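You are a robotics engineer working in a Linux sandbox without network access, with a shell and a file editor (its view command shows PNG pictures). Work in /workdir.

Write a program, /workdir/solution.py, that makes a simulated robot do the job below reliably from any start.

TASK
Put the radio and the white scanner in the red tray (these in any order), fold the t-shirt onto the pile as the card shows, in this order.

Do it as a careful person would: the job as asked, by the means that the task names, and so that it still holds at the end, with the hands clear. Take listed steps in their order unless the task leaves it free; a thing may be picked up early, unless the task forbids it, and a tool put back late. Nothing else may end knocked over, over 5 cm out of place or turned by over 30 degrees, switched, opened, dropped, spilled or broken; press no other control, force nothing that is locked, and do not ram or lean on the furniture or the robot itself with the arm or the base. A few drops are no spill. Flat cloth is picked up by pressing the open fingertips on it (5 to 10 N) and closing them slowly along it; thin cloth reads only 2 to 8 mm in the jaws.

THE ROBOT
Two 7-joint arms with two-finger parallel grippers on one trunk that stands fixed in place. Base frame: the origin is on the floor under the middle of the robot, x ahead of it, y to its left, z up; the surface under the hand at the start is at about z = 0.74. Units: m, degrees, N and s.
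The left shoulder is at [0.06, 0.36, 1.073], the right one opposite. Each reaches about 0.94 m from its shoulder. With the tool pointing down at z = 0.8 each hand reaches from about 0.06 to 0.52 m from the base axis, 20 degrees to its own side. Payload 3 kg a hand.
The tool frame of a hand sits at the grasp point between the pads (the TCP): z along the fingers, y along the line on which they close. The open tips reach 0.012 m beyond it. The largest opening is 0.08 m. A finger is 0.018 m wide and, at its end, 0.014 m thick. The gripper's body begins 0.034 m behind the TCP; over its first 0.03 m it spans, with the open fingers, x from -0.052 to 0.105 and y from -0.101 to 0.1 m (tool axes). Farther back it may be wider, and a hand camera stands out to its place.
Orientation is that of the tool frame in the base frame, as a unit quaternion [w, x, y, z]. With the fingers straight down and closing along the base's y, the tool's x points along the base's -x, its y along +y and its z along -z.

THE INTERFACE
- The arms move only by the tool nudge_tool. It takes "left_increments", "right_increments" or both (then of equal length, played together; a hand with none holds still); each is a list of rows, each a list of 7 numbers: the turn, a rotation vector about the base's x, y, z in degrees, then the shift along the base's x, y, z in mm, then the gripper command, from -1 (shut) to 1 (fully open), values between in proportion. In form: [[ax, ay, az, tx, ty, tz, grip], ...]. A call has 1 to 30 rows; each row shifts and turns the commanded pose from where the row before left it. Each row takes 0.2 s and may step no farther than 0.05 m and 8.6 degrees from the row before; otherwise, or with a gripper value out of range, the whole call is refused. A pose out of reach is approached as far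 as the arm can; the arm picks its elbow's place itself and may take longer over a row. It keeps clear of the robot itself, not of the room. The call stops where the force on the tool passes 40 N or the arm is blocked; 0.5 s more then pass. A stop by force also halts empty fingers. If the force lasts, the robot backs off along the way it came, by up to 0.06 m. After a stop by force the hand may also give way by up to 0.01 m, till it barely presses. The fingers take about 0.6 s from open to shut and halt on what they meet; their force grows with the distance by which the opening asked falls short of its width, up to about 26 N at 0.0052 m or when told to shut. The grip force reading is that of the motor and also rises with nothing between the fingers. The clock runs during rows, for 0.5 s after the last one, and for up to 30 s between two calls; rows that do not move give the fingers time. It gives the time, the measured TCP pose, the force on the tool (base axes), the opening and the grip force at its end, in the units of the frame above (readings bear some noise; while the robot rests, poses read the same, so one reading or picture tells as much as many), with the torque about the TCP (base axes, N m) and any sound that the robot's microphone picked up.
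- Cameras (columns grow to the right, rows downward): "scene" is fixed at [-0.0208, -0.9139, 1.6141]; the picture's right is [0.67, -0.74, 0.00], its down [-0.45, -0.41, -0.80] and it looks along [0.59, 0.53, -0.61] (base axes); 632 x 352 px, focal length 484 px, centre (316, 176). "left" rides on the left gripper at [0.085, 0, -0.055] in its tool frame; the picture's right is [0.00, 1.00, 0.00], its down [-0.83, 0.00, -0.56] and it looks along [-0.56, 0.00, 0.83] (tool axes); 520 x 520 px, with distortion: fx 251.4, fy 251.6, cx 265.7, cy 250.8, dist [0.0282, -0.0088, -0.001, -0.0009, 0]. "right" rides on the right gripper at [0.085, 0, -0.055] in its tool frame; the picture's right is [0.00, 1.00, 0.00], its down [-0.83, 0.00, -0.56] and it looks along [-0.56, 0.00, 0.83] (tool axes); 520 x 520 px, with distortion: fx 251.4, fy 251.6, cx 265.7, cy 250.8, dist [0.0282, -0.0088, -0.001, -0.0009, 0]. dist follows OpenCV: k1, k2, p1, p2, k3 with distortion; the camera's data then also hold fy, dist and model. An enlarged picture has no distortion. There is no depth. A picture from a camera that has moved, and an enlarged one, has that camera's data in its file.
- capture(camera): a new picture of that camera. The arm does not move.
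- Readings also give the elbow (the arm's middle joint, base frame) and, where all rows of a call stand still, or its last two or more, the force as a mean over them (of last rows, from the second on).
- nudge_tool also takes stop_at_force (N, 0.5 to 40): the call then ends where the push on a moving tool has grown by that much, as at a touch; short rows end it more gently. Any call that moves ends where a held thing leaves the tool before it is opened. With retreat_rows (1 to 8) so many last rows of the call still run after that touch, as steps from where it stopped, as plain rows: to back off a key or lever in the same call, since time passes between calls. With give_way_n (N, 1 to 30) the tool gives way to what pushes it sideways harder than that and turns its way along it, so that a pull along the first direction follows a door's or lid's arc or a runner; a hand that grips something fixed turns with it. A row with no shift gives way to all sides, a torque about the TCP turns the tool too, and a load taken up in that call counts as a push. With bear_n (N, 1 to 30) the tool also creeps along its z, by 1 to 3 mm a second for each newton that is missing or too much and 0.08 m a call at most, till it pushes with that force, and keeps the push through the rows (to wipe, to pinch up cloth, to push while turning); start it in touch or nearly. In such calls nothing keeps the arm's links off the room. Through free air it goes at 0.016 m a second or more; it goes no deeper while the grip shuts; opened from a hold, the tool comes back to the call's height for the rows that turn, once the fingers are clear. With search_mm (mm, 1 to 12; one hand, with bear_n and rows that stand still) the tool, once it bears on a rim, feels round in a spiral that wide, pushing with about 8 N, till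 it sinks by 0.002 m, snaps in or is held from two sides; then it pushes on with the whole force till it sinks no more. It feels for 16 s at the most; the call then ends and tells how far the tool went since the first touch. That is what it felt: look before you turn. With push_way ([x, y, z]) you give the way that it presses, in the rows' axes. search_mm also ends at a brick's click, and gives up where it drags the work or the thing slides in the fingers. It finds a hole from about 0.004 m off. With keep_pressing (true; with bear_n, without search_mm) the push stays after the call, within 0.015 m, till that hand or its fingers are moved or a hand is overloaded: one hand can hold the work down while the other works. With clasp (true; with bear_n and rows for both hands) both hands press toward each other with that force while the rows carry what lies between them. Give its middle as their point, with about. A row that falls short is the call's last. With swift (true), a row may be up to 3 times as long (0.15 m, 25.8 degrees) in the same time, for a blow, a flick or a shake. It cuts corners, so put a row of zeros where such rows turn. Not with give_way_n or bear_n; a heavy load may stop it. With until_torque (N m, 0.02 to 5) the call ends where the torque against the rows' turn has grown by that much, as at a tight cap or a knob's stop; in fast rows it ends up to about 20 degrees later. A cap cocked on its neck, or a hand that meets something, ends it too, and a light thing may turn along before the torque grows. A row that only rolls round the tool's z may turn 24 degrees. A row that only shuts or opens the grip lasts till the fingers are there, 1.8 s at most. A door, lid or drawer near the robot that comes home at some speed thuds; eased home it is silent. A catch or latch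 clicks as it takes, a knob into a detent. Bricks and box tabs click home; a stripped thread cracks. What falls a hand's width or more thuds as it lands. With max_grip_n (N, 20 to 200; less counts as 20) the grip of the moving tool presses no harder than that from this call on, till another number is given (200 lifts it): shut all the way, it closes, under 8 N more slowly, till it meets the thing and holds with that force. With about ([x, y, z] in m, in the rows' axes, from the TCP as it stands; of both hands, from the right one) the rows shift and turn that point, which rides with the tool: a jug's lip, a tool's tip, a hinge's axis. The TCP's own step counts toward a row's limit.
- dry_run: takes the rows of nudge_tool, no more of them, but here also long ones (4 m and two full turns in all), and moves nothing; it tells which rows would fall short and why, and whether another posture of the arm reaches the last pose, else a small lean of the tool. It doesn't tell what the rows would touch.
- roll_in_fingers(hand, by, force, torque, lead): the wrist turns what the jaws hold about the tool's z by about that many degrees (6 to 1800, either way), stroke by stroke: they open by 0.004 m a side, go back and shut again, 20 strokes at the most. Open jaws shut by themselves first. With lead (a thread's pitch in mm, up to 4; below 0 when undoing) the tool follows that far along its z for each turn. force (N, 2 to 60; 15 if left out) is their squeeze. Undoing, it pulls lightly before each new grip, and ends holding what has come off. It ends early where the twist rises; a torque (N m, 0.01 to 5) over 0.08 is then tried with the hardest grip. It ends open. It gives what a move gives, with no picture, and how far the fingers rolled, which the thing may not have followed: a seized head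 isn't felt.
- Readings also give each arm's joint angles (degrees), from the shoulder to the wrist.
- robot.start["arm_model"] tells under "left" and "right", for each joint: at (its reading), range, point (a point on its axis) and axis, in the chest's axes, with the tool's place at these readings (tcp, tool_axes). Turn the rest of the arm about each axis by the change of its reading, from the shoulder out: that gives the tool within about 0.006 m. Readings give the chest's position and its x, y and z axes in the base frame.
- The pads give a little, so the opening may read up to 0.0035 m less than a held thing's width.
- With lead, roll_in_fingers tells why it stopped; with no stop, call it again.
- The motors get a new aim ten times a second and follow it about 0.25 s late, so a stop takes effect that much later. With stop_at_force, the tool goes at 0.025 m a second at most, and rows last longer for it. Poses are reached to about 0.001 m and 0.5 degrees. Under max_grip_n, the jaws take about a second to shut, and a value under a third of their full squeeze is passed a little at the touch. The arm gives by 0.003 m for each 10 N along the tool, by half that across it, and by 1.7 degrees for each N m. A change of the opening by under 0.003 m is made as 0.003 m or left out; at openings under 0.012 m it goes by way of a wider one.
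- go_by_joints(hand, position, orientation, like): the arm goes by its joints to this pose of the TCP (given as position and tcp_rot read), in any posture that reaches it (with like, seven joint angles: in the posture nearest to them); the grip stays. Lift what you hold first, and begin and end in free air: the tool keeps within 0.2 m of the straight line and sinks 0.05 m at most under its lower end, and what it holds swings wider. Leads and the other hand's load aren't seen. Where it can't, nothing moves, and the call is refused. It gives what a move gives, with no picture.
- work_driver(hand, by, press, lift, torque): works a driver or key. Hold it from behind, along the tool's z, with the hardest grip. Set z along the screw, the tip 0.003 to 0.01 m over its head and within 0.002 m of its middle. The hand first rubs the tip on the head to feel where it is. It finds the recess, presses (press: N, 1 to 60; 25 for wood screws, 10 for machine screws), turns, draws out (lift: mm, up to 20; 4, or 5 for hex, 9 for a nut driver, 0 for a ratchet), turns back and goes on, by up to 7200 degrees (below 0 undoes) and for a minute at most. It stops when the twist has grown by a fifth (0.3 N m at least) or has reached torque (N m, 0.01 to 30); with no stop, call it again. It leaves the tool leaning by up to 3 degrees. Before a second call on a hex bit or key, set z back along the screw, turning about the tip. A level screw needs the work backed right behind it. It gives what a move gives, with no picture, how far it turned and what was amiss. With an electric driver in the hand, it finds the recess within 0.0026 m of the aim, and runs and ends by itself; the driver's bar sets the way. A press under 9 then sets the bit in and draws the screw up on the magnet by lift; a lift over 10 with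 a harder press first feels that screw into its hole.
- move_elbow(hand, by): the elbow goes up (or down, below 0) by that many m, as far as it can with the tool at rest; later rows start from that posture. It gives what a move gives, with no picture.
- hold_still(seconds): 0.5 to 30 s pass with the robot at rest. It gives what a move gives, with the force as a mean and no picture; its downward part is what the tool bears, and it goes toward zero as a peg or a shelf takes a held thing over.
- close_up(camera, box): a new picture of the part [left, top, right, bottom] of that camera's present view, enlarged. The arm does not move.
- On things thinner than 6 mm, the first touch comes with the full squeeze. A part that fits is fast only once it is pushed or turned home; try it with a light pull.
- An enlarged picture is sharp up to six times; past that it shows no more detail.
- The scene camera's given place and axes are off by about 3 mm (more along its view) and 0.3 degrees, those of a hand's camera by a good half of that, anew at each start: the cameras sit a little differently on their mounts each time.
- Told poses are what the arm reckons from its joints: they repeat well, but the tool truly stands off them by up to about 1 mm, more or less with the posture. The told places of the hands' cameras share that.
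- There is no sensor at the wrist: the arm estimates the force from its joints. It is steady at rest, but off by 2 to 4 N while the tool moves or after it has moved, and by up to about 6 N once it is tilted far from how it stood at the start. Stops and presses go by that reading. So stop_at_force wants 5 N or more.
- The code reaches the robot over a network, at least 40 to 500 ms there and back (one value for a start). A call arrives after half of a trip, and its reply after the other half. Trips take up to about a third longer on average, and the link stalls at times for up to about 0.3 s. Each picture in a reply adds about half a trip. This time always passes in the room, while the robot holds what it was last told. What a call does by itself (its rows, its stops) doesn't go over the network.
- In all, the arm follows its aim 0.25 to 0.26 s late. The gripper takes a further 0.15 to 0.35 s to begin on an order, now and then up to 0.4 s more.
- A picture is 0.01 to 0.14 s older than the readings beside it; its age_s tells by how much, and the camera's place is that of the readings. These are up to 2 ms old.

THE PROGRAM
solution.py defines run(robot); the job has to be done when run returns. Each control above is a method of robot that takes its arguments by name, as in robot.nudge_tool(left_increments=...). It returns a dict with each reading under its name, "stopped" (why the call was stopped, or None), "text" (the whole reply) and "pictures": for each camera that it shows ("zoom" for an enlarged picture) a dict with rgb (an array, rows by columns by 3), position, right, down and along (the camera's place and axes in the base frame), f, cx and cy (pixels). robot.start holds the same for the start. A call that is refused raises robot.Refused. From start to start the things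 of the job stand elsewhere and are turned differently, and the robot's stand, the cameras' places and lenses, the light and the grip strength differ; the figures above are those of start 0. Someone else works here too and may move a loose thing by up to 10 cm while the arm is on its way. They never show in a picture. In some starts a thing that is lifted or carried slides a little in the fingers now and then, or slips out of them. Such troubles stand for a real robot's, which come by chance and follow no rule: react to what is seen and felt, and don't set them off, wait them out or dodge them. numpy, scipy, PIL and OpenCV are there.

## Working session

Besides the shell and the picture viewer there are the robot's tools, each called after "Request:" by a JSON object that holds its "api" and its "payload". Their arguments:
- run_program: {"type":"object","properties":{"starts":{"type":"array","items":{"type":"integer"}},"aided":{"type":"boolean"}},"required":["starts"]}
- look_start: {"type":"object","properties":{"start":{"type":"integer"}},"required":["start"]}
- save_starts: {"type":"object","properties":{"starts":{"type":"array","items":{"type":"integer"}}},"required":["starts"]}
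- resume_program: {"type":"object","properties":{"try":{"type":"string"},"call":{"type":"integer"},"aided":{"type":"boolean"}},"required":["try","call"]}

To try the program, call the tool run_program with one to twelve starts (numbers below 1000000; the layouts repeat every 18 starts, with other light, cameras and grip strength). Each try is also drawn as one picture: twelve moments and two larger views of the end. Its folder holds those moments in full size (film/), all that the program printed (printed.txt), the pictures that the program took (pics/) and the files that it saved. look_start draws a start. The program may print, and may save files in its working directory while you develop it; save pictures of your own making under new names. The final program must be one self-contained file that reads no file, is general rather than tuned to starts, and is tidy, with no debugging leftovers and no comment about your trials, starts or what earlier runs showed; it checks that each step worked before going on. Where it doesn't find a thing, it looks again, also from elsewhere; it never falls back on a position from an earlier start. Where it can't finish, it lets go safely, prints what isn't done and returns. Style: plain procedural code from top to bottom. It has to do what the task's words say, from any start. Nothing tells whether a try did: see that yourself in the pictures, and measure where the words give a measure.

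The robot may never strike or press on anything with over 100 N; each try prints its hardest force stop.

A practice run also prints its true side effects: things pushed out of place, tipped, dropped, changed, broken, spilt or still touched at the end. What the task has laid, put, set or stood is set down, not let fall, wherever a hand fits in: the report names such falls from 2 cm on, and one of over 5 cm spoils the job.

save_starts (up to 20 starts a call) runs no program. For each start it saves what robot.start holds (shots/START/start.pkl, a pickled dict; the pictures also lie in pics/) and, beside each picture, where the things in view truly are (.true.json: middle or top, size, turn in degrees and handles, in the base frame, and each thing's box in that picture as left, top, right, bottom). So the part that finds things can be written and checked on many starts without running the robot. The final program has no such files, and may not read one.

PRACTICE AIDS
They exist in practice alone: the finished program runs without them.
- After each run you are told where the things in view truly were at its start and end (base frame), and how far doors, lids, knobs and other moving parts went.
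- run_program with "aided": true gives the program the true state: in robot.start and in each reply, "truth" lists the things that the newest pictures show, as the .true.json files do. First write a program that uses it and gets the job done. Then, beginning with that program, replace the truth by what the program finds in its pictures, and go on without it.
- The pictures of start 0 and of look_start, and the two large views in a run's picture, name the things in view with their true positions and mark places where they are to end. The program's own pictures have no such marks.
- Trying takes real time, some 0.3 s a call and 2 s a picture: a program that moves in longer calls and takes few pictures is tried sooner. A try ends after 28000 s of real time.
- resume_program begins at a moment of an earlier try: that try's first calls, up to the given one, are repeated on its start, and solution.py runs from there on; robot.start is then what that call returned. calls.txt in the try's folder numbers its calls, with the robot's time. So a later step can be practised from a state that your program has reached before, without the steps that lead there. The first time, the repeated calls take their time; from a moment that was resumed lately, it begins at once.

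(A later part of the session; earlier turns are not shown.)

Request:
{"api": "run_program", "payload": {"starts": [1100,1101,1102,1103,1104,1105,1106,1108,1110], "aided": true}}

```text
start 1100: the program ran to its end; ended at 320 s after 143 calls; force stops 0; side effects: none; picture: runs/040_start1100/film.png
truly, at the start (base frame, m): radio middle [0.3, 0.021, 0.753], turned -95.0 degrees; red tray top [0.47, 0.22, 0.744], turned -90.0 degrees; white scanner middle [0.396, -0.018, 0.751], turned -47.0 degrees; blue t-shirt middle [0.565, -0.345, 0.762], its own corners (two of the hem, then the upper outer ends) [[0.54, -0.424, 0.743], [0.345, -0.327, 0.742], [0.668, -0.06, 0.748], [0.495, -0.494, 0.741]], the middle of its top edge [0.772, -0.357, 0.742], 37% lying open; red tray middle [0.47, 0.22, 0.755], turned -90.0 degrees
truly, at the end (base frame, m): radio middle [0.413, 0.215, 0.757], turned -90.0 degrees; red tray top [0.47, 0.22, 0.744], turned -90.0 degrees; white scanner middle [0.527, 0.224, 0.755], turned -90.0 degrees; blue t-shirt middle [0.423, -0.75, 0.794], its own corners (two of the hem, then the upper outer ends) [[0.552, -0.711, 0.781], [0.578, -0.811, 0.782], [0.508, -0.826, 0.804], [0.489, -0.692, 0.797]], the middle of its top edge [0.598, -0.751, 0.781], 27% lying open; folded blue t-shirt middle [0.445, -0.744, 0.769], turned -88.0 degrees; folded blue t-shirt middle [0.459, -0.746, 0.749], turned -89.0 degrees

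start 1101: the program ran to its end; ended at 350 s after 160 calls; force stops 0; side effects: none; picture: runs/040_start1101/film.png
truly, at the start (base frame, m): radio middle [0.556, -0.043, 0.753], turned -142.0 degrees; red tray top [0.67, 0.27, 0.744], turned -90.0 degrees; white scanner middle [0.706, 0.061, 0.751], turned -19.0 degrees; blue t-shirt middle [0.701, -0.306, 0.762], its own corners (two of the hem, then the upper outer ends) [[0.668, -0.382, 0.743], [0.484, -0.265, 0.742], [0.834, -0.033, 0.748], [0.615, -0.447, 0.741]], the middle of its top edge [0.905, -0.34, 0.742], 37% lying open; red tray middle [0.67, 0.27, 0.755], turned -90.0 degrees
truly, at the end (base frame, m): radio middle [0.613, 0.263, 0.757], turned -90.0 degrees; red tray top [0.67, 0.27, 0.744], turned -90.0 degrees; white scanner middle [0.727, 0.271, 0.755], turned -90.0 degrees; blue t-shirt middle [0.644, -0.677, 0.794], its own corners (two of the hem, then the upper outer ends) [[0.75, -0.608, 0.781], [0.804, -0.719, 0.783], [0.744, -0.745, 0.798], [0.702, -0.589, 0.801]], the middle of its top edge [0.825, -0.653, 0.781], 26% lying open; folded blue t-shirt middle [0.655, -0.674, 0.769], turned -82.0 degrees; folded blue t-shirt middle [0.671, -0.669, 0.749], turned -84.0 degrees

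start 1102: the program ran to its end; ended at 311 s after 139 calls; force stops 0; side effects: none; picture: runs/040_start1102/film.png
truly, at the start (base frame, m): radio middle [0.388, 0.159, 0.753], turned 179.0 degrees; red tray top [0.47, 0.42, 0.744], turned -90.0 degrees; white scanner middle [0.626, 0.248, 0.751], turned -118.0 degrees; blue t-shirt middle [0.581, -0.14, 0.762], its own corners (two of the hem, then the upper outer ends) [[0.559, -0.22, 0.743], [0.36, -0.129, 0.742], [0.675, 0.149, 0.748], [0.516, -0.291, 0.741]], the middle of its top edge [0.788, -0.145, 0.742], 37% lying open; red tray middle [0.47, 0.42, 0.755], turned -90.0 degrees
truly, at the end (base frame, m): radio middle [0.412, 0.42, 0.757], turned 90.0 degrees; red tray top [0.47, 0.42, 0.744], turned -90.0 degrees; white scanner middle [0.527, 0.422, 0.755], turned -90.0 degrees; blue t-shirt middle [0.412, -0.513, 0.792], its own corners (two of the hem, then the upper outer ends) [[0.546, -0.482, 0.783], [0.558, -0.57, 0.783], [0.489, -0.593, 0.791], [0.491, -0.474, 0.795]], the middle of its top edge [0.587, -0.513, 0.781], 27% lying open; folded blue t-shirt middle [0.43, -0.508, 0.769], turned -88.0 degrees; folded blue t-shirt middle [0.444, -0.509, 0.749], turned -90.0 degrees; red tray middle [0.47, 0.42, 0.755], turned -90.0 degrees

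start 1103: the program ran to its end; ended at 358 s after 143 calls; force stops 0; side effects: none; picture: runs/040_start1103/film.png
truly, at the start (base frame, m): radio middle [0.477, 0.062, 0.753], turned -87.0 degrees; red tray top [0.52, 0.27, 0.744], turned -90.0 degrees; white scanner middle [0.673, 0.105, 0.751], turned 18.0 degrees; blue t-shirt middle [0.612, -0.291, 0.762], its own corners (two of the hem, then the upper outer ends) [[0.585, -0.369, 0.743], [0.393, -0.266, 0.742], [0.724, -0.009, 0.748], [0.537, -0.438, 0.741]], the middle of its top edge [0.818, -0.31, 0.742], 37% lying open; red tray middle [0.52, 0.27, 0.755], turned -90.0 degrees
truly, at the end (base frame, m): radio middle [0.458, 0.261, 0.757], turned -88.0 degrees; red tray top [0.52, 0.27, 0.744], turned -90.0 degrees; white scanner middle [0.571, 0.267, 0.755], turned -90.0 degrees; blue t-shirt middle [0.505, -0.713, 0.793], its own corners (two of the hem, then the upper outer ends) [[0.63, -0.673, 0.781], [0.638, -0.807, 0.787], [0.576, -0.783, 0.79], [0.569, -0.631, 0.803]], the middle of its top edge [0.69, -0.688, 0.781], 28% lying open; folded blue t-shirt middle [0.525, -0.713, 0.769], turned -87.0 degrees; folded blue t-shirt middle [0.539, -0.713, 0.749], turned -88.0 degrees; red tray middle [0.52, 0.27, 0.755], turned -90.0 degrees

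start 1104: the program ran to its end; ended at 349 s after 148 calls; force stops 0; side effects: none; picture: runs/040_start1104/film.png
truly, at the start (base frame, m): radio middle [0.431, 0.11, 0.753], turned 81.0 degrees; red tray top [0.47, 0.37, 0.744], turned -90.0 degrees; white scanner middle [0.606, 0.232, 0.751], turned 73.0 degrees; blue t-shirt middle [0.487, -0.194, 0.762], its own corners (two of the hem, then the upper outer ends) [[0.457, -0.272, 0.743], [0.268, -0.163, 0.742], [0.608, 0.084, 0.748], [0.408, -0.338, 0.741]], the middle of its top edge [0.693, -0.219, 0.742], 37% lying open; red tray middle [0.47, 0.37, 0.755], turned -90.0 degrees
truly, at the end (base frame, m): radio middle [0.413, 0.373, 0.757], turned 90.0 degrees; red tray top [0.47, 0.37, 0.744], turned -90.0 degrees; white scanner middle [0.527, 0.375, 0.755], turned 90.0 degrees; blue t-shirt middle [0.413, -0.572, 0.793], its own corners (two of the hem, then the upper outer ends) [[0.548, -0.515, 0.784], [0.553, -0.645, 0.783], [0.501, -0.64, 0.799], [0.497, -0.5, 0.791]], the middle of its top edge [0.596, -0.589, 0.781], 27% lying open; folded blue t-shirt middle [0.439, -0.569, 0.769], turned -92.0 degrees; folded blue t-shirt middle [0.454, -0.576, 0.749], turned -93.0 degrees; red tray middle [0.47, 0.37, 0.755], turned -90.0 degrees

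start 1105: the program ran to its end; ended at 332 s after 153 calls; force stops 0; side effects: none; picture: runs/040_start1105/film.png
truly, at the start (base frame, m): radio middle [0.361, 0.122, 0.753], turned -20.0 degrees; red tray top [0.52, 0.37, 0.744], turned -90.0 degrees; white scanner middle [0.706, 0.235, 0.751], turned 152.0 degrees; blue t-shirt middle [0.585, -0.193, 0.762], its own corners (two of the hem, then the upper outer ends) [[0.547, -0.267, 0.742], [0.372, -0.136, 0.742], [0.738, 0.069, 0.748], [0.49, -0.327, 0.741]], the middle of its top edge [0.787, -0.242, 0.742], 37% lying open; red tray middle [0.52, 0.37, 0.755], turned -90.0 degrees
truly, at the end (base frame, m): radio middle [0.463, 0.365, 0.757], turned -90.0 degrees; red tray top [0.52, 0.37, 0.744], turned -90.0 degrees; white scanner middle [0.576, 0.368, 0.755], turned 90.0 degrees; blue t-shirt middle [0.502, -0.561, 0.793], its own corners (two of the hem, then the upper outer ends) [[0.652, -0.537, 0.781], [0.64, -0.66, 0.782], [0.588, -0.634, 0.802], [0.577, -0.471, 0.797]], the middle of its top edge [0.684, -0.565, 0.781], 28% lying open; folded blue t-shirt middle [0.514, -0.562, 0.769], turned -92.0 degrees; folded blue t-shirt middle [0.529, -0.569, 0.749], turned -93.0 degrees; red tray middle [0.52, 0.37, 0.755], turned -90.0 degrees

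start 1106: the program ran to its end; ended at 348 s after 148 calls; force stops 0; side effects: none; picture: runs/040_start1106/film.png
truly, at the start (base frame, m): radio middle [0.546, 0.135, 0.753], turned -3.0 degrees; red tray top [0.52, 0.42, 0.744], turned -90.0 degrees; white scanner middle [0.587, 0.245, 0.751], turned -35.0 degrees; blue t-shirt middle [0.549, -0.141, 0.762], its own corners (two of the hem, then the upper outer ends) [[0.512, -0.215, 0.743], [0.335, -0.088, 0.742], [0.697, 0.124, 0.748], [0.456, -0.277, 0.741]], the middle of its top edge [0.751, -0.186, 0.742], 37% lying open; red tray middle [0.52, 0.42, 0.755], turned -90.0 degrees
truly, at the end (base frame, m): radio middle [0.579, 0.416, 0.757], turned -90.0 degrees; red tray top [0.52, 0.42, 0.744], turned -90.0 degrees; white scanner middle [0.463, 0.415, 0.755], turned -89.0 degrees; blue t-shirt middle [0.502, -0.56, 0.793], its own corners (two of the hem, then the upper outer ends) [[0.651, -0.516, 0.781], [0.644, -0.649, 0.782], [0.59, -0.618, 0.789], [0.579, -0.471, 0.803]], the middle of its top edge [0.685, -0.549, 0.781], 27% lying open; folded blue t-shirt middle [0.511, -0.562, 0.769], turned -88.0 degrees; folded blue t-shirt middle [0.526, -0.564, 0.749], turned -90.0 degrees; red tray middle [0.52, 0.42, 0.755], turned -90.0 degrees

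start 1108: the program ran to its end; ended at 294 s after 139 calls; force stops 0; side effects: none; picture: runs/040_start1108/film.png
truly, at the start (base frame, m): radio middle [0.434, 0.099, 0.753], turned -116.0 degrees; red tray top [0.52, 0.37, 0.744], turned -90.0 degrees; white scanner middle [0.591, 0.206, 0.751], turned 76.0 degrees; blue t-shirt middle [0.547, -0.195, 0.762], its own corners (two of the hem, then the upper outer ends) [[0.516, -0.272, 0.743], [0.329, -0.161, 0.742], [0.671, 0.082, 0.748], [0.466, -0.339, 0.741]], the middle of its top edge [0.752, -0.222, 0.742], 37% lying open; red tray middle [0.52, 0.37, 0.755], turned -90.0 degrees
truly, at the end (base frame, m): radio middle [0.46, 0.366, 0.757], turned -90.0 degrees; red tray top [0.52, 0.37, 0.744], turned -90.0 degrees; white scanner middle [0.573, 0.376, 0.755], turned 90.0 degrees; blue t-shirt middle [0.489, -0.533, 0.793], its own corners (two of the hem, then the upper outer ends) [[0.623, -0.509, 0.783], [0.624, -0.583, 0.785], [0.578, -0.614, 0.798], [0.567, -0.476, 0.788]], the middle of its top edge [0.674, -0.554, 0.781], 25% lying open; folded blue t-shirt middle [0.511, -0.538, 0.769], turned -96.0 degrees; folded blue t-shirt middle [0.527, -0.551, 0.749], turned -98.0 degrees; red tray middle [0.52, 0.37, 0.755], turned -90.0 degrees

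start 1110: the program ran to its end; ended at 368 s after 148 calls; force stops 0; side effects: none; picture: runs/040_start1110/film.png
truly, at the start (base frame, m): radio middle [0.434, 0.019, 0.753], turned 60.0 degrees; red tray top [0.47, 0.27, 0.744], turned -90.0 degrees; white scanner middle [0.603, 0.088, 0.751], turned -44.0 degrees; blue t-shirt middle [0.497, -0.302, 0.762], its own corners (two of the hem, then the upper outer ends) [[0.467, -0.379, 0.743], [0.279, -0.268, 0.742], [0.622, -0.026, 0.748], [0.417, -0.446, 0.741]], the middle of its top edge [0.703, -0.33, 0.742], 37% lying open; red tray middle [0.47, 0.27, 0.755], turned -90.0 degrees
truly, at the end (base frame, m): radio middle [0.417, 0.272, 0.757], turned 90.0 degrees; red tray top [0.47, 0.27, 0.744], turned -90.0 degrees; white scanner middle [0.53, 0.273, 0.755], turned -90.0 degrees; blue t-shirt middle [0.463, -0.691, 0.792], its own corners (two of the hem, then the upper outer ends) [[0.594, -0.627, 0.781], [0.606, -0.799, 0.788], [0.553, -0.752, 0.795], [0.534, -0.608, 0.799]], the middle of its top edge [0.643, -0.684, 0.781], 27% lying open; folded blue t-shirt middle [0.479, -0.689, 0.769], turned -87.0 degrees; folded blue t-shirt middle [0.493, -0.688, 0.749], turned -88.0 degrees; red tray middle [0.47, 0.27, 0.755], turned -90.0 degrees
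```

```bash
cd /workdir; ls; cat mk.sh; ls tmp | head -100; cat tmp/x_pat.py
```

```text
__pycache__
chk.py
cstat.py
exp.py
exp011.py
fin.py
hemc.py
lib.py
met.py
mk.sh
mkcore.sh
neck.py
osheet.py
pics
runs
see.py
sheet.py
shots
skew.py
solution.py
src
st.py
stage.py
start0
sub.py
tk.py
tmp
vis.py
vtest.py
#!/bin/sh
# mk.sh [extra.py ...]: dev build;  mk.sh final: the real program
cd /workdir
if [ "$1" = final ]; then cat src/a_head.py src/b_see.py src/c_move.py src/d_job.py > solution.py
else cat src/a_head.py src/b_see.py src/c_move.py src/d_job.py src/z_dev.py "$@" > solution.py; fi
python3 -m pyflakes solution.py 2>/dev/null || python3 -m py_compile solution.py
a.png
all_left0.png
all_left1.png
all_right0.png
all_right1.png
all_scene0.png
all_scene1.png
b.png
box.png
c.png
core.py
core_old.py
cstat.npy
fin.png
fin.py
final_v1.py
final_v2.py
final_v3.py
fp.py
hang.png
lp.py
o.png
pk.png
s.png
s3.png
s4.png
sr.py
src_022
t.py
t2.py
t3.py
t4.py
t5.py
tuck.png
vt2.py
vt3.py
vt_core.pkl
x_dry.py
x_hang.py
x_pat.py
x_push.py
x_stow.py
x_tuck.py
x_var.py

_tuck = tuck_in
def tuck_in(pile):
    r = _tuck(pile)
    a = heading(pile.yaw); turn = facing(pile.yaw)
    def pat():
        for u in (0.09, 0.04, -0.01, -0.1):
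            xy = pile.middle + u * a
            move(right=[to(xy, 0.86, turn, OPEN if u > 0 else 0.04), to(xy, 0.835)])
            move(right=[to(xy, 0.799)], stop_at_force=8)
            move(right=[to(xy, 0.86)])
    def spread():
        for u in (0.06, -0.1):
            xy = pile.middle + u * a
            move(right=[to(xy, 0.87, turn, 0.045), to(xy, 0.835)])
            move(right=[to(xy, 0.806)], stop_at_force=6)
            set_fingers(['right'], 0.07)
            move(right=[to(xy, 0.87)])
    def pull():
        xy = pile.middle + 0.075 * a
        move(right=[to(xy, 0.87, turn, OPEN), to(xy, 0.835)])
        move(right=[to(xy, 0.808)], stop_at_force=6)
        move(right=[to(xy + 0.01 * a, position('right')[2]), to(xy + 0.01 * a, 0.87)], stride=0.01)
    note('STATE before')
    for f in ((pat, spread), (spread, pull), (pull, pat))[K % 3]:
        f(); move(right=[Pose(opening=OPEN)]); look('right', pile.middle); note('STATE', f.__name__)
    return r
```

```bash
cd /workdir; wc -l src/*.py
```

```text
   92 src/a_head.py
  193 src/b_see.py
  171 src/c_move.py
  387 src/d_job.py
   58 src/z_dev.py
  901 total
```

```bash
cd /workdir; ./mk.sh final; cmp solution.py tmp/final_v3.py && echo same; cat solution.py | sed -n 1,460p
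```

```text
same
"""Put the radio and the scanner in the red tray, then fold the t-shirt onto its pile.

The shirt is spread face down across the table, its sides are folded in and its hem
is folded up. Turning it over takes both hands and the left one cannot reach the
pile, so the pile is slid nearer for that step and then slid back to its place.

Lengths are in metres and angles in degrees, in the base frame.
"""

from collections import namedtuple

import cv2
import numpy as np
from scipy.spatial.transform import Rotation
from scipy.stats import theilslopes

TABLE = 0.74
TABLE_DEPTH = 0.7
TABLE_COLOUR = np.float32([152, 141, 124])
PILE_TOP = TABLE + 0.039
SHOULDER = {"left": np.array([0.06, 0.36]), "right": np.array([0.06, -0.36])}
ASIDE = {"left": np.array([0.45, 0.45]), "right": np.array([0.5, -0.5])}
EASY_POSTURE = [0, 0, 0, 100, 0, 60, 0]
OPEN = 0.08

# Length, width and height of the two loose things.
SIZE = {"radio": (0.099, 0.048, 0.026), "scanner": (0.076, 0.042, 0.022)}

# The shirt is held by a hem corner and by the sleeve on the same side. These are the
# distances of the two holds from its middle line, and from each other along it.
HEM_HOLD_OUT = 0.223
SLEEVE_HOLD_OUT = 0.275
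HOLDS_APART = 0.55
BODY_WIDTH = 0.48
SHIRT_LENGTH = 0.675

# The folded sides give a little at the hem when the shirt is turned over, so each is
# folded in by this much more there.
TAPER = 0.007

# Both hands can work on a folded shirt that ends within these limits.
FOLD_MAX_X = 0.722
FOLD_MAX_Y = 0.14

# Pictures are resampled onto this grid, as if taken from straight above.
CELL = 0.002
GRID = np.stack(np.meshgrid(np.arange(0.1, 1.15, CELL), np.arange(-1.1, 0.75, CELL),
                            indexing="ij"), -1)

Box = namedtuple("Box", "middle yaw length width")
Line = namedtuple("Line", "outward offset")
Corner = namedtuple("Corner", "tip ahead behind")
Pose = namedtuple("Pose", "at turn opening", defaults=(None, None, None))  # None: as it was

now = {}  # the robot, its readings, the opening asked of each hand and the table's front edge


class Failed(Exception):
    """A step did not work and cannot be tried again."""


# ---------------------------------------------------------------- geometry

def heading(angle):
    return np.array([np.cos(np.radians(angle)), np.sin(np.radians(angle))])


def bearing(vector):
    return np.degrees(np.arctan2(vector[1], vector[0]))


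def length(vector):
    return float(np.linalg.norm(vector))


def nearest_turn(angle, wanted, period=180):
    """The angle, give or take whole periods, that is nearest to the wanted one."""
    return wanted + (angle - wanted + period / 2) % period - period / 2


def meet(first, second, first_inset=0.0, second_inset=0.0):
    """The point that lies so far inside each of two edges."""
    return np.linalg.solve([heading(first.outward), heading(second.outward)],
                           [first.offset - first_inset, second.offset - second_inset])


def contains(box, points, margin=0.0):
    offset = points - box.middle
    return ((np.abs(offset @ heading(box.yaw)) < box.length / 2 + margin)
            & (np.abs(offset @ heading(box.yaw + 90)) < box.width / 2 + margin))


# ---------------------------------------------------------------- seeing

def top_view(picture, z):
    """A hand camera's picture on the grid at height z, and which cells it shows.

    Its colours are balanced so that the table always looks the same."""
    rays = np.dstack([GRID, np.full(GRID.shape[:2], z)]) - picture["position"]
    depth = np.maximum(rays @ picture["along"], 1e-3)
    x, y = rays @ picture["right"] / depth, rays @ picture["down"] / depth
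    k1, k2, p1, p2, k3 = picture["dist"]
    r2 = np.minimum(x * x + y * y, 2.5)
    gain = 1 + k1 * r2 + k2 * r2 ** 2 + k3 * r2 ** 3
    x, y = (x * gain + 2 * p1 * x * y + p2 * (r2 + 2 * x * x),
            y * gain + 2 * p2 * x * y + p1 * (r2 + 2 * y * y))
    column = (picture["f"] * x + picture["cx"]).astype(np.float32)
    row = (picture["fy"] * y + picture["cy"]).astype(np.float32)
    rgb = np.asarray(picture["rgb"], np.float32)
    view = cv2.remap(rgb, column, row, cv2.INTER_LINEAR, borderMode=cv2.BORDER_REPLICATE)
    clear_of_fingers = (y < 0.21) | ((np.abs(x) < 0.25) & (y < 0.65))
    shown = (column > 0) & (column < rgb.shape[1] - 1) & (row > 0) & clear_of_fingers
    view = cv2.GaussianBlur(view, (0, 0), 0.8)
    inward = GRID[..., 0] - now.get("table_edge", 0.4)
    table = shown & (inward > 0) & (inward < 0.55) & (np.abs(excess(view, 2, 0) + 0.05) < 0.25)
    return view * TABLE_COLOUR / np.median(view[table], axis=0) if table.any() else view, shown


def excess(view, channel, other):
    return (view[..., channel] - view[..., other]) / (view[..., channel] + view[..., other] + 10)


def is_blue(view):
    return excess(view, 2, 0) > 0.17


def is_red(view):
    return (excess(view, 0, 1) > 0.3) & (excess(view, 1, 2) < 0.2)


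def patches(mask, least_area, smooth=3):
    """The connected parts of a mask, without specks, thin spurs and holes."""
    outlines = cv2.findContours(mask.astype(np.uint8), cv2.RETR_EXTERNAL, cv2.CHAIN_APPROX_NONE)[0]
    filled = cv2.drawContours(np.zeros(mask.shape, np.uint8), outlines, -1, 1, cv2.FILLED)
    filled = cv2.morphologyEx(filled, cv2.MORPH_OPEN, np.ones((smooth, smooth), np.uint8))
    count, labels, stats, _ = cv2.connectedComponentsWithStats(filled)
    return [labels == i for i in range(1, count)
            if stats[i, cv2.CC_STAT_AREA] * CELL ** 2 > least_area]


def seen_whole(patch, shown):
    return not (cv2.dilate(patch.astype(np.uint8), np.ones((5, 5), np.uint8)) & ~shown).any()


def box_around(patch):
    middle, (a, b), angle = cv2.minAreaRect(GRID[patch].astype(np.float32))
    yaw = nearest_turn(angle if a > b else angle + 90, 0)
    return Box(np.array(middle), yaw, max(a, b) + CELL / 2, min(a, b) + CELL / 2)


def outline_side(points, outward):
    """The outermost points on one side, as distances across and along that direction."""
    across = np.floor(points @ heading(outward + 90) / (2 * CELL)).astype(int)
    bins, which = np.unique(across, return_inverse=True)
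    outermost = np.full(len(bins), -np.inf)
    np.maximum.at(outermost, which, points @ heading(outward))
    return (bins + 0.5) * 2 * CELL, outermost + CELL / 2


def edge(points, outward, skip=0.15):
    """The straight line through one side of a patch, skipping that share at each end."""
    across, out = outline_side(points, outward)
    keep = slice(int(len(out) * skip), int(len(out) * (1 - skip)))
    across, out = across[keep], out[keep]
    slope = theilslopes(out, across)[0]
    miss = np.abs(out - slope * across - np.median(out - slope * across))
    good = miss < max(0.004, 1.5 * np.median(miss))
    slope, offset = np.polyfit(across[good], out[good], 1)
    return Line(outward - np.degrees(np.arctan(slope)), offset / np.hypot(1, slope))


def end_part(points, outward, depth):
    out = points @ heading(outward)
    return points[out > out.max() - depth]


def corner(patch, outward):
    """The outermost corner of a patch and the directions of its two sides, or None.

    The side called ahead is the one that follows the corner anticlockwise."""
    cells = max(cv2.findContours(patch.astype(np.uint8), cv2.RETR_EXTERNAL,
                                 cv2.CHAIN_APPROX_NONE)[0], key=len)[:, 0]
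    outline = GRID[cells[:, 1], cells[:, 0]]
    outline = np.roll(outline, -np.argmax(outline @ heading(outward)), axis=0)
    sides = []
    for run_of_cells in (outline[1:60], outline[:-60:-1]):
        reach = np.linalg.norm(run_of_cells - outline[0], axis=1)
        points = run_of_cells[(reach > 0.015) & (reach < 0.09)]
        middle = points.mean(0)
        _, spread, axes = np.linalg.svd(points - middle, full_matrices=False)
        if spread[1] > 0.2 * spread[0]:
            return None
        sides.append((middle, axes[0] * np.sign(axes[0] @ (middle - outline[0]))))
    (start, ahead), (other_start, behind) = sides
    if abs(ahead @ behind) > 0.6:
        return None
    tip = start + ahead * np.linalg.solve(np.array([ahead, -behind]).T, other_start - start)[0]
    return Corner(tip, ahead, behind)


def find_table_edge(picture):
    """The x of the table's front edge: the farthest step in colour across the near view."""
    view, shown = top_view(picture, TABLE)
    near_colour = cv2.dilate((is_blue(view) | is_red(view)).astype(np.uint8), np.ones((11, 11)))
    plain = shown & (near_colour == 0)
    change = np.abs(view[6:] - view[:-6]).sum(-1)
    strength = np.array([np.median(row[both]) if both.sum() > 120 else 0
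                         for row, both in zip(change, plain[6:] & plain[:-6])])
    x = GRID[3:-3, 0, 0]
    steps = x[(strength > 25) & (x < 0.55)]
    if not len(steps):
        return None
    peak = np.abs(x - steps.max() + 0.006) < 0.011
    return np.average(x[peak], weights=strength[peak])


def find_tray(picture):
    view, shown = top_view(picture, TABLE + 0.025)
    for patch in patches(is_red(view) & shown, 0.02):
        box = box_around(patch)
        if seen_whole(patch, shown) and box.length < 0.32:
            return box
    return None


def find_thing(picture, name):
    """The radio is a dark block with a green display, the scanner a white one with a yellow key."""
    long, wide, high = SIZE[name]
    view, shown = top_view(picture, TABLE + 0.55 * high)
    on_table = np.abs(GRID[..., 0] - now["table_edge"] - TABLE_DEPTH / 2) < TABLE_DEPTH / 2 - 0.015
    plain = shown & on_table & ~is_blue(view) & ~is_red(view)
    value = view[..., 0 if name == "radio" else 2]
    total, weight = (cv2.blur(np.float32(v), (151, 151)) for v in (value * plain, plain))
    ground = np.where(plain, value, total / np.maximum(weight, 1e-3))
    light = value / np.maximum(cv2.medianBlur(ground.clip(0, 255).astype(np.uint8), 91), 1)
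    yellow = plain & (excess(view, 1, 2) > 0.25)
    green = plain & (excess(view, 1, 0) > 0.018) & (light > 0.4)
    if name == "radio":
        label, bodies = green, [(light < level) & ~yellow for level in (0.45, 0.55, 0.65)]
    else:
        label, bodies = yellow, [light > level for level in (1.05, 1.15, 1.3)]
    best, least = None, 0.04
    for body in bodies:
        mask = cv2.morphologyEx(np.uint8((body | label) & plain), cv2.MORPH_CLOSE, np.ones((3, 3)))
        for patch in patches(mask, 0.4 * long * wide):
            box = box_around(patch)
            misfit = abs(box.length - long) + abs(box.width - wide)
            if misfit < least and 0.03 < label[patch].mean() < 0.5 and seen_whole(patch, shown):
                best, least = box, misfit
    return best


def find_pile(picture, right_of=np.inf):
    """The rightmost blue rectangle; its length reaches from the fold to the collar's tips."""
    view, shown = top_view(picture, PILE_TOP - 0.007)
    found = patches(is_blue(view) & shown & (GRID[..., 1] < right_of), 0.06)
    for patch in sorted(found, key=lambda p: GRID[p][:, 1].mean()):
        points, box = GRID[patch], box_around(patch)
        if not seen_whole(patch, shown) or len(points) * CELL ** 2 < 0.8 * box.length * box.width:
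            continue
        yaw = np.mean([edge(points, box.yaw + side).outward - side for side in (90, 180, 270)])
        left, near, right = (edge(points, yaw + side) for side in (90, 180, 270))
        long = (points @ heading(yaw)).max() - meet(near, left) @ heading(yaw)
        ends = meet(near, left, long / 2), meet(near, right, long / 2)
        return Box(np.mean(ends, 0), yaw, long, length(ends[0] - ends[1]))
    return None


def find_shirt(picture, pile, z=TABLE + 0.003):
    """The largest blue patch beside the pile, if all of it is in view."""
    view, shown = top_view(picture, z)
    beside = (GRID - pile.middle) @ heading(pile.yaw + 90) > pile.width / 2 + 0.012
    found = patches(is_blue(view) & shown & beside, 0.06)
    patch = max(found, key=np.sum) if found else None
    return patch if found and seen_whole(patch, shown) else None


def find_on_pile(picture, pile):
    """The outline of the pile with the shirt on top of it."""
    view, shown = top_view(picture, PILE_TOP + 0.008)
    for patch in patches(is_blue(view) & shown, 0.06):
        if seen_whole(patch, shown) and contains(pile, GRID[patch].mean(0)):
            return patch
    return None


# ---------------------------------------------------------------- moving

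def position(hand):
    return np.array(now["readings"][hand + "_position"])


def rotation(hand):
    return Rotation.from_quat(np.roll(now["readings"][hand + "_tcp_rot"], -1))


def holds_cloth(hand, thickness=0.0008):
    return thickness < now["readings"][hand + "_opening"] < 0.025


def facing(yaw=0, lean=0, toward=0):
    """Fingers down and turned by yaw, with their tips leaning toward a direction."""
    tilt = Rotation.from_rotvec(np.append(heading(toward - 90), 0) * np.radians(lean))
    return tilt * Rotation.from_euler("z", yaw, degrees=True) * Rotation.from_quat([0, 1, 0, 0])


def to(xy, z, turn=None, opening=None):
    return Pose(np.array([xy[0], xy[1], z]), turn, opening)


def by(hand, xy, z, turn=None, opening=None):
    return Pose(position(hand) + [xy[0], xy[1], z], turn, opening)


def blend(first, second, share):
    return Rotation.from_rotvec((second * first.inv()).as_rotvec() * share) * first


def present_pose(hand):
    return Pose(position(hand), rotation(hand), now["opening"][hand])


def poses_between(start, goal, stride):
    """The rows of a straight move; each is a dict with a pose for every hand."""
    count = max(max(length(goal[h].at - start[h].at) / stride,
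                    np.degrees((goal[h].turn * start[h].turn.inv()).magnitude()) / 8) for h in goal)
    return [{h: Pose(start[h].at + (goal[h].at - start[h].at) * share,
                     blend(start[h].turn, goal[h].turn, share),
                     start[h].opening + (goal[h].opening - start[h].opening) * share) for h in goal}
            for share in np.linspace(0, 1, max(int(np.ceil(count)), 1) + 1)[1:]]


def play(rows, **options):
    for hand in rows[0]:
        poses = [present_pose(hand)] + [row[hand] for row in rows]
        options[hand + "_increments"] = [
            [*(b.turn * a.turn.inv()).as_rotvec(degrees=True).tolist(),
             *(1000 * (b.at - a.at)).tolist(), float(np.clip(2 * b.opening / OPEN - 1, -1, 1))]
            for a, b in zip(poses, poses[1:])]
        now["opening"][hand] = poses[-1].opening
    now["readings"] = now["robot"].nudge_tool(**options)


def move(left=None, right=None, stride=0.045, **options):
    """Take the hands through their waypoints together, passing over any that is out of reach.

    Tells whether they got to the last one without being stopped."""
    paths = {hand: path for hand, path in (("left", left), ("right", right)) if path}
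    goals = [{hand: present_pose(hand) for hand in paths}]
    for waypoints in zip(*paths.values()):
        goals.append({hand: Pose(*(old if new is None else new
                                   for old, new in zip(goals[-1][hand], waypoint)))
                      for hand, waypoint in zip(paths, waypoints)})
    goals, arrived = goals[1:], False
    while goals:
        rows, goal_of_row = [{hand: present_pose(hand) for hand in paths}], []
        for number, goal in enumerate(goals):
            leg = poses_between(rows[-1], goal, stride)
            if number and len(goal_of_row) + len(leg) > 30:
                break
            rows += leg
            goal_of_row += [number] * len(leg)
        play(rows[1:], **options)
        if now["readings"]["stopped"]:
            return False
        misses = [max(length(position(hand) - row[hand].at) for hand in row) for row in rows[1:]]
        arrived = misses[-1] < 0.009
        goals = goals[goal_of_row[-1 if arrived else np.argmin(misses)] + 1:]
    return arrived


def set_fingers(hands, opening):
    """Open or shut the fingers where they are, going on if a call is cut short."""
    for _ in range(3):
        if move(**{hand: [Pose(opening=opening)] for hand in hands}):
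            break


def go(hand, pose):
    """Through free air to a pose, ending in a posture that leaves all joints room."""
    try:
        now["readings"] = now["robot"].go_by_joints(
            hand=hand, position=pose.at.tolist(), like=EASY_POSTURE,
            orientation=np.roll(pose.turn.as_quat(), 1).tolist())
    except now["robot"].Refused:
        move(**{hand: [pose]})


def capture(hand):
    return now["robot"].capture(camera=hand)["pictures"][hand]


def look(hand, target):
    """A picture from high above with the target near its middle, the other hand out of view."""
    other = "left" if hand == "right" else "right"
    if length(position(other)[:2] - ASIDE[other]) > 0.02:
        go(other, to(ASIDE[other], 1.15, facing()))
    wanted = np.add(target, [0.04, 0])
    out = wanted - SHOULDER[hand]
    at = SHOULDER[hand] + out * min(1, 0.58 / length(out))
    go(hand, to(at, 1.28, facing(0, 15 - bearing([0.6, wanted[0] - at[0]]), 180)))
    return capture(hand)


def search(hand, target, find, what):
    """Look at the target, and then from other places, till find has a result."""
    for shift in ([0, 0], [0.07, -0.07], [-0.07, 0.07], [0.12, 0.12], [-0.05, -0.15]):
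        found = find(look(hand, np.add(target, shift)))
        if found is not None:
            return found
    raise Failed(f"I cannot find {what}")


def pinch(z, opening, thickness=0.0015, **holds):
    """Press the open fingertips on the cloth and close them along it, each hand at its hold.

    A hand that is stopped, or catches less than that thickness, tries again a little deeper."""
    hands = list(holds)
    for deeper in (0, 0.001, 0.002):
        if deeper:
            set_fingers(holds, opening)
            move(**{hand: [by(hand, [0, 0], 0.03)] for hand in holds})
        if not move(**{hand: [to(xy, z + 0.05, turn, opening), to(xy, z + 0.007)]
                       for hand, (xy, turn) in holds.items()}):
            continue
        move(stride=0.004, **{hand: [to(xy, z - deeper)] for hand, (xy, _) in holds.items()})
        set_fingers(holds, 0)
        holds = {hand: hold for hand, hold in holds.items() if not holds_cloth(hand, thickness)}
        if not holds:
            break
    return all(holds_cloth(hand) for hand in hands)


def release(away, opening=0.03, rise=0.005, hands=("left", "right")):
    """Open the fingers, draw them off the cloth's edge and lift them clear."""
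    set_fingers(hands, opening)
    move(stride=0.03, **{hand: [by(hand, away, rise), by(hand, away, 0.06),
                                by(hand, away + SHOULDER[hand] / 8, 0.13, opening=OPEN)]
                         for hand in hands})


def let_go():
    """Lower whatever the hands hold onto what is under it, open them and lift them."""
    for hand in SHOULDER:
        if now["opening"][hand] == 0:
            upright = facing(bearing(rotation(hand).apply([0, 1, 0])) - 90)
            move(stop_at_force=8, **{hand: [Pose(turn=upright), to(position(hand), TABLE + 0.025)]})
    for hand in SHOULDER:
        move(**{hand: [Pose(opening=OPEN)]})
        move(**{hand: [to(position(hand), max(position(hand)[2], 0.95))]})


def require(worked, problem):
    if not worked:
        raise Failed(problem)


# ---------------------------------------------------------------- the radio and the scanner

def look_at_tray(name):
```

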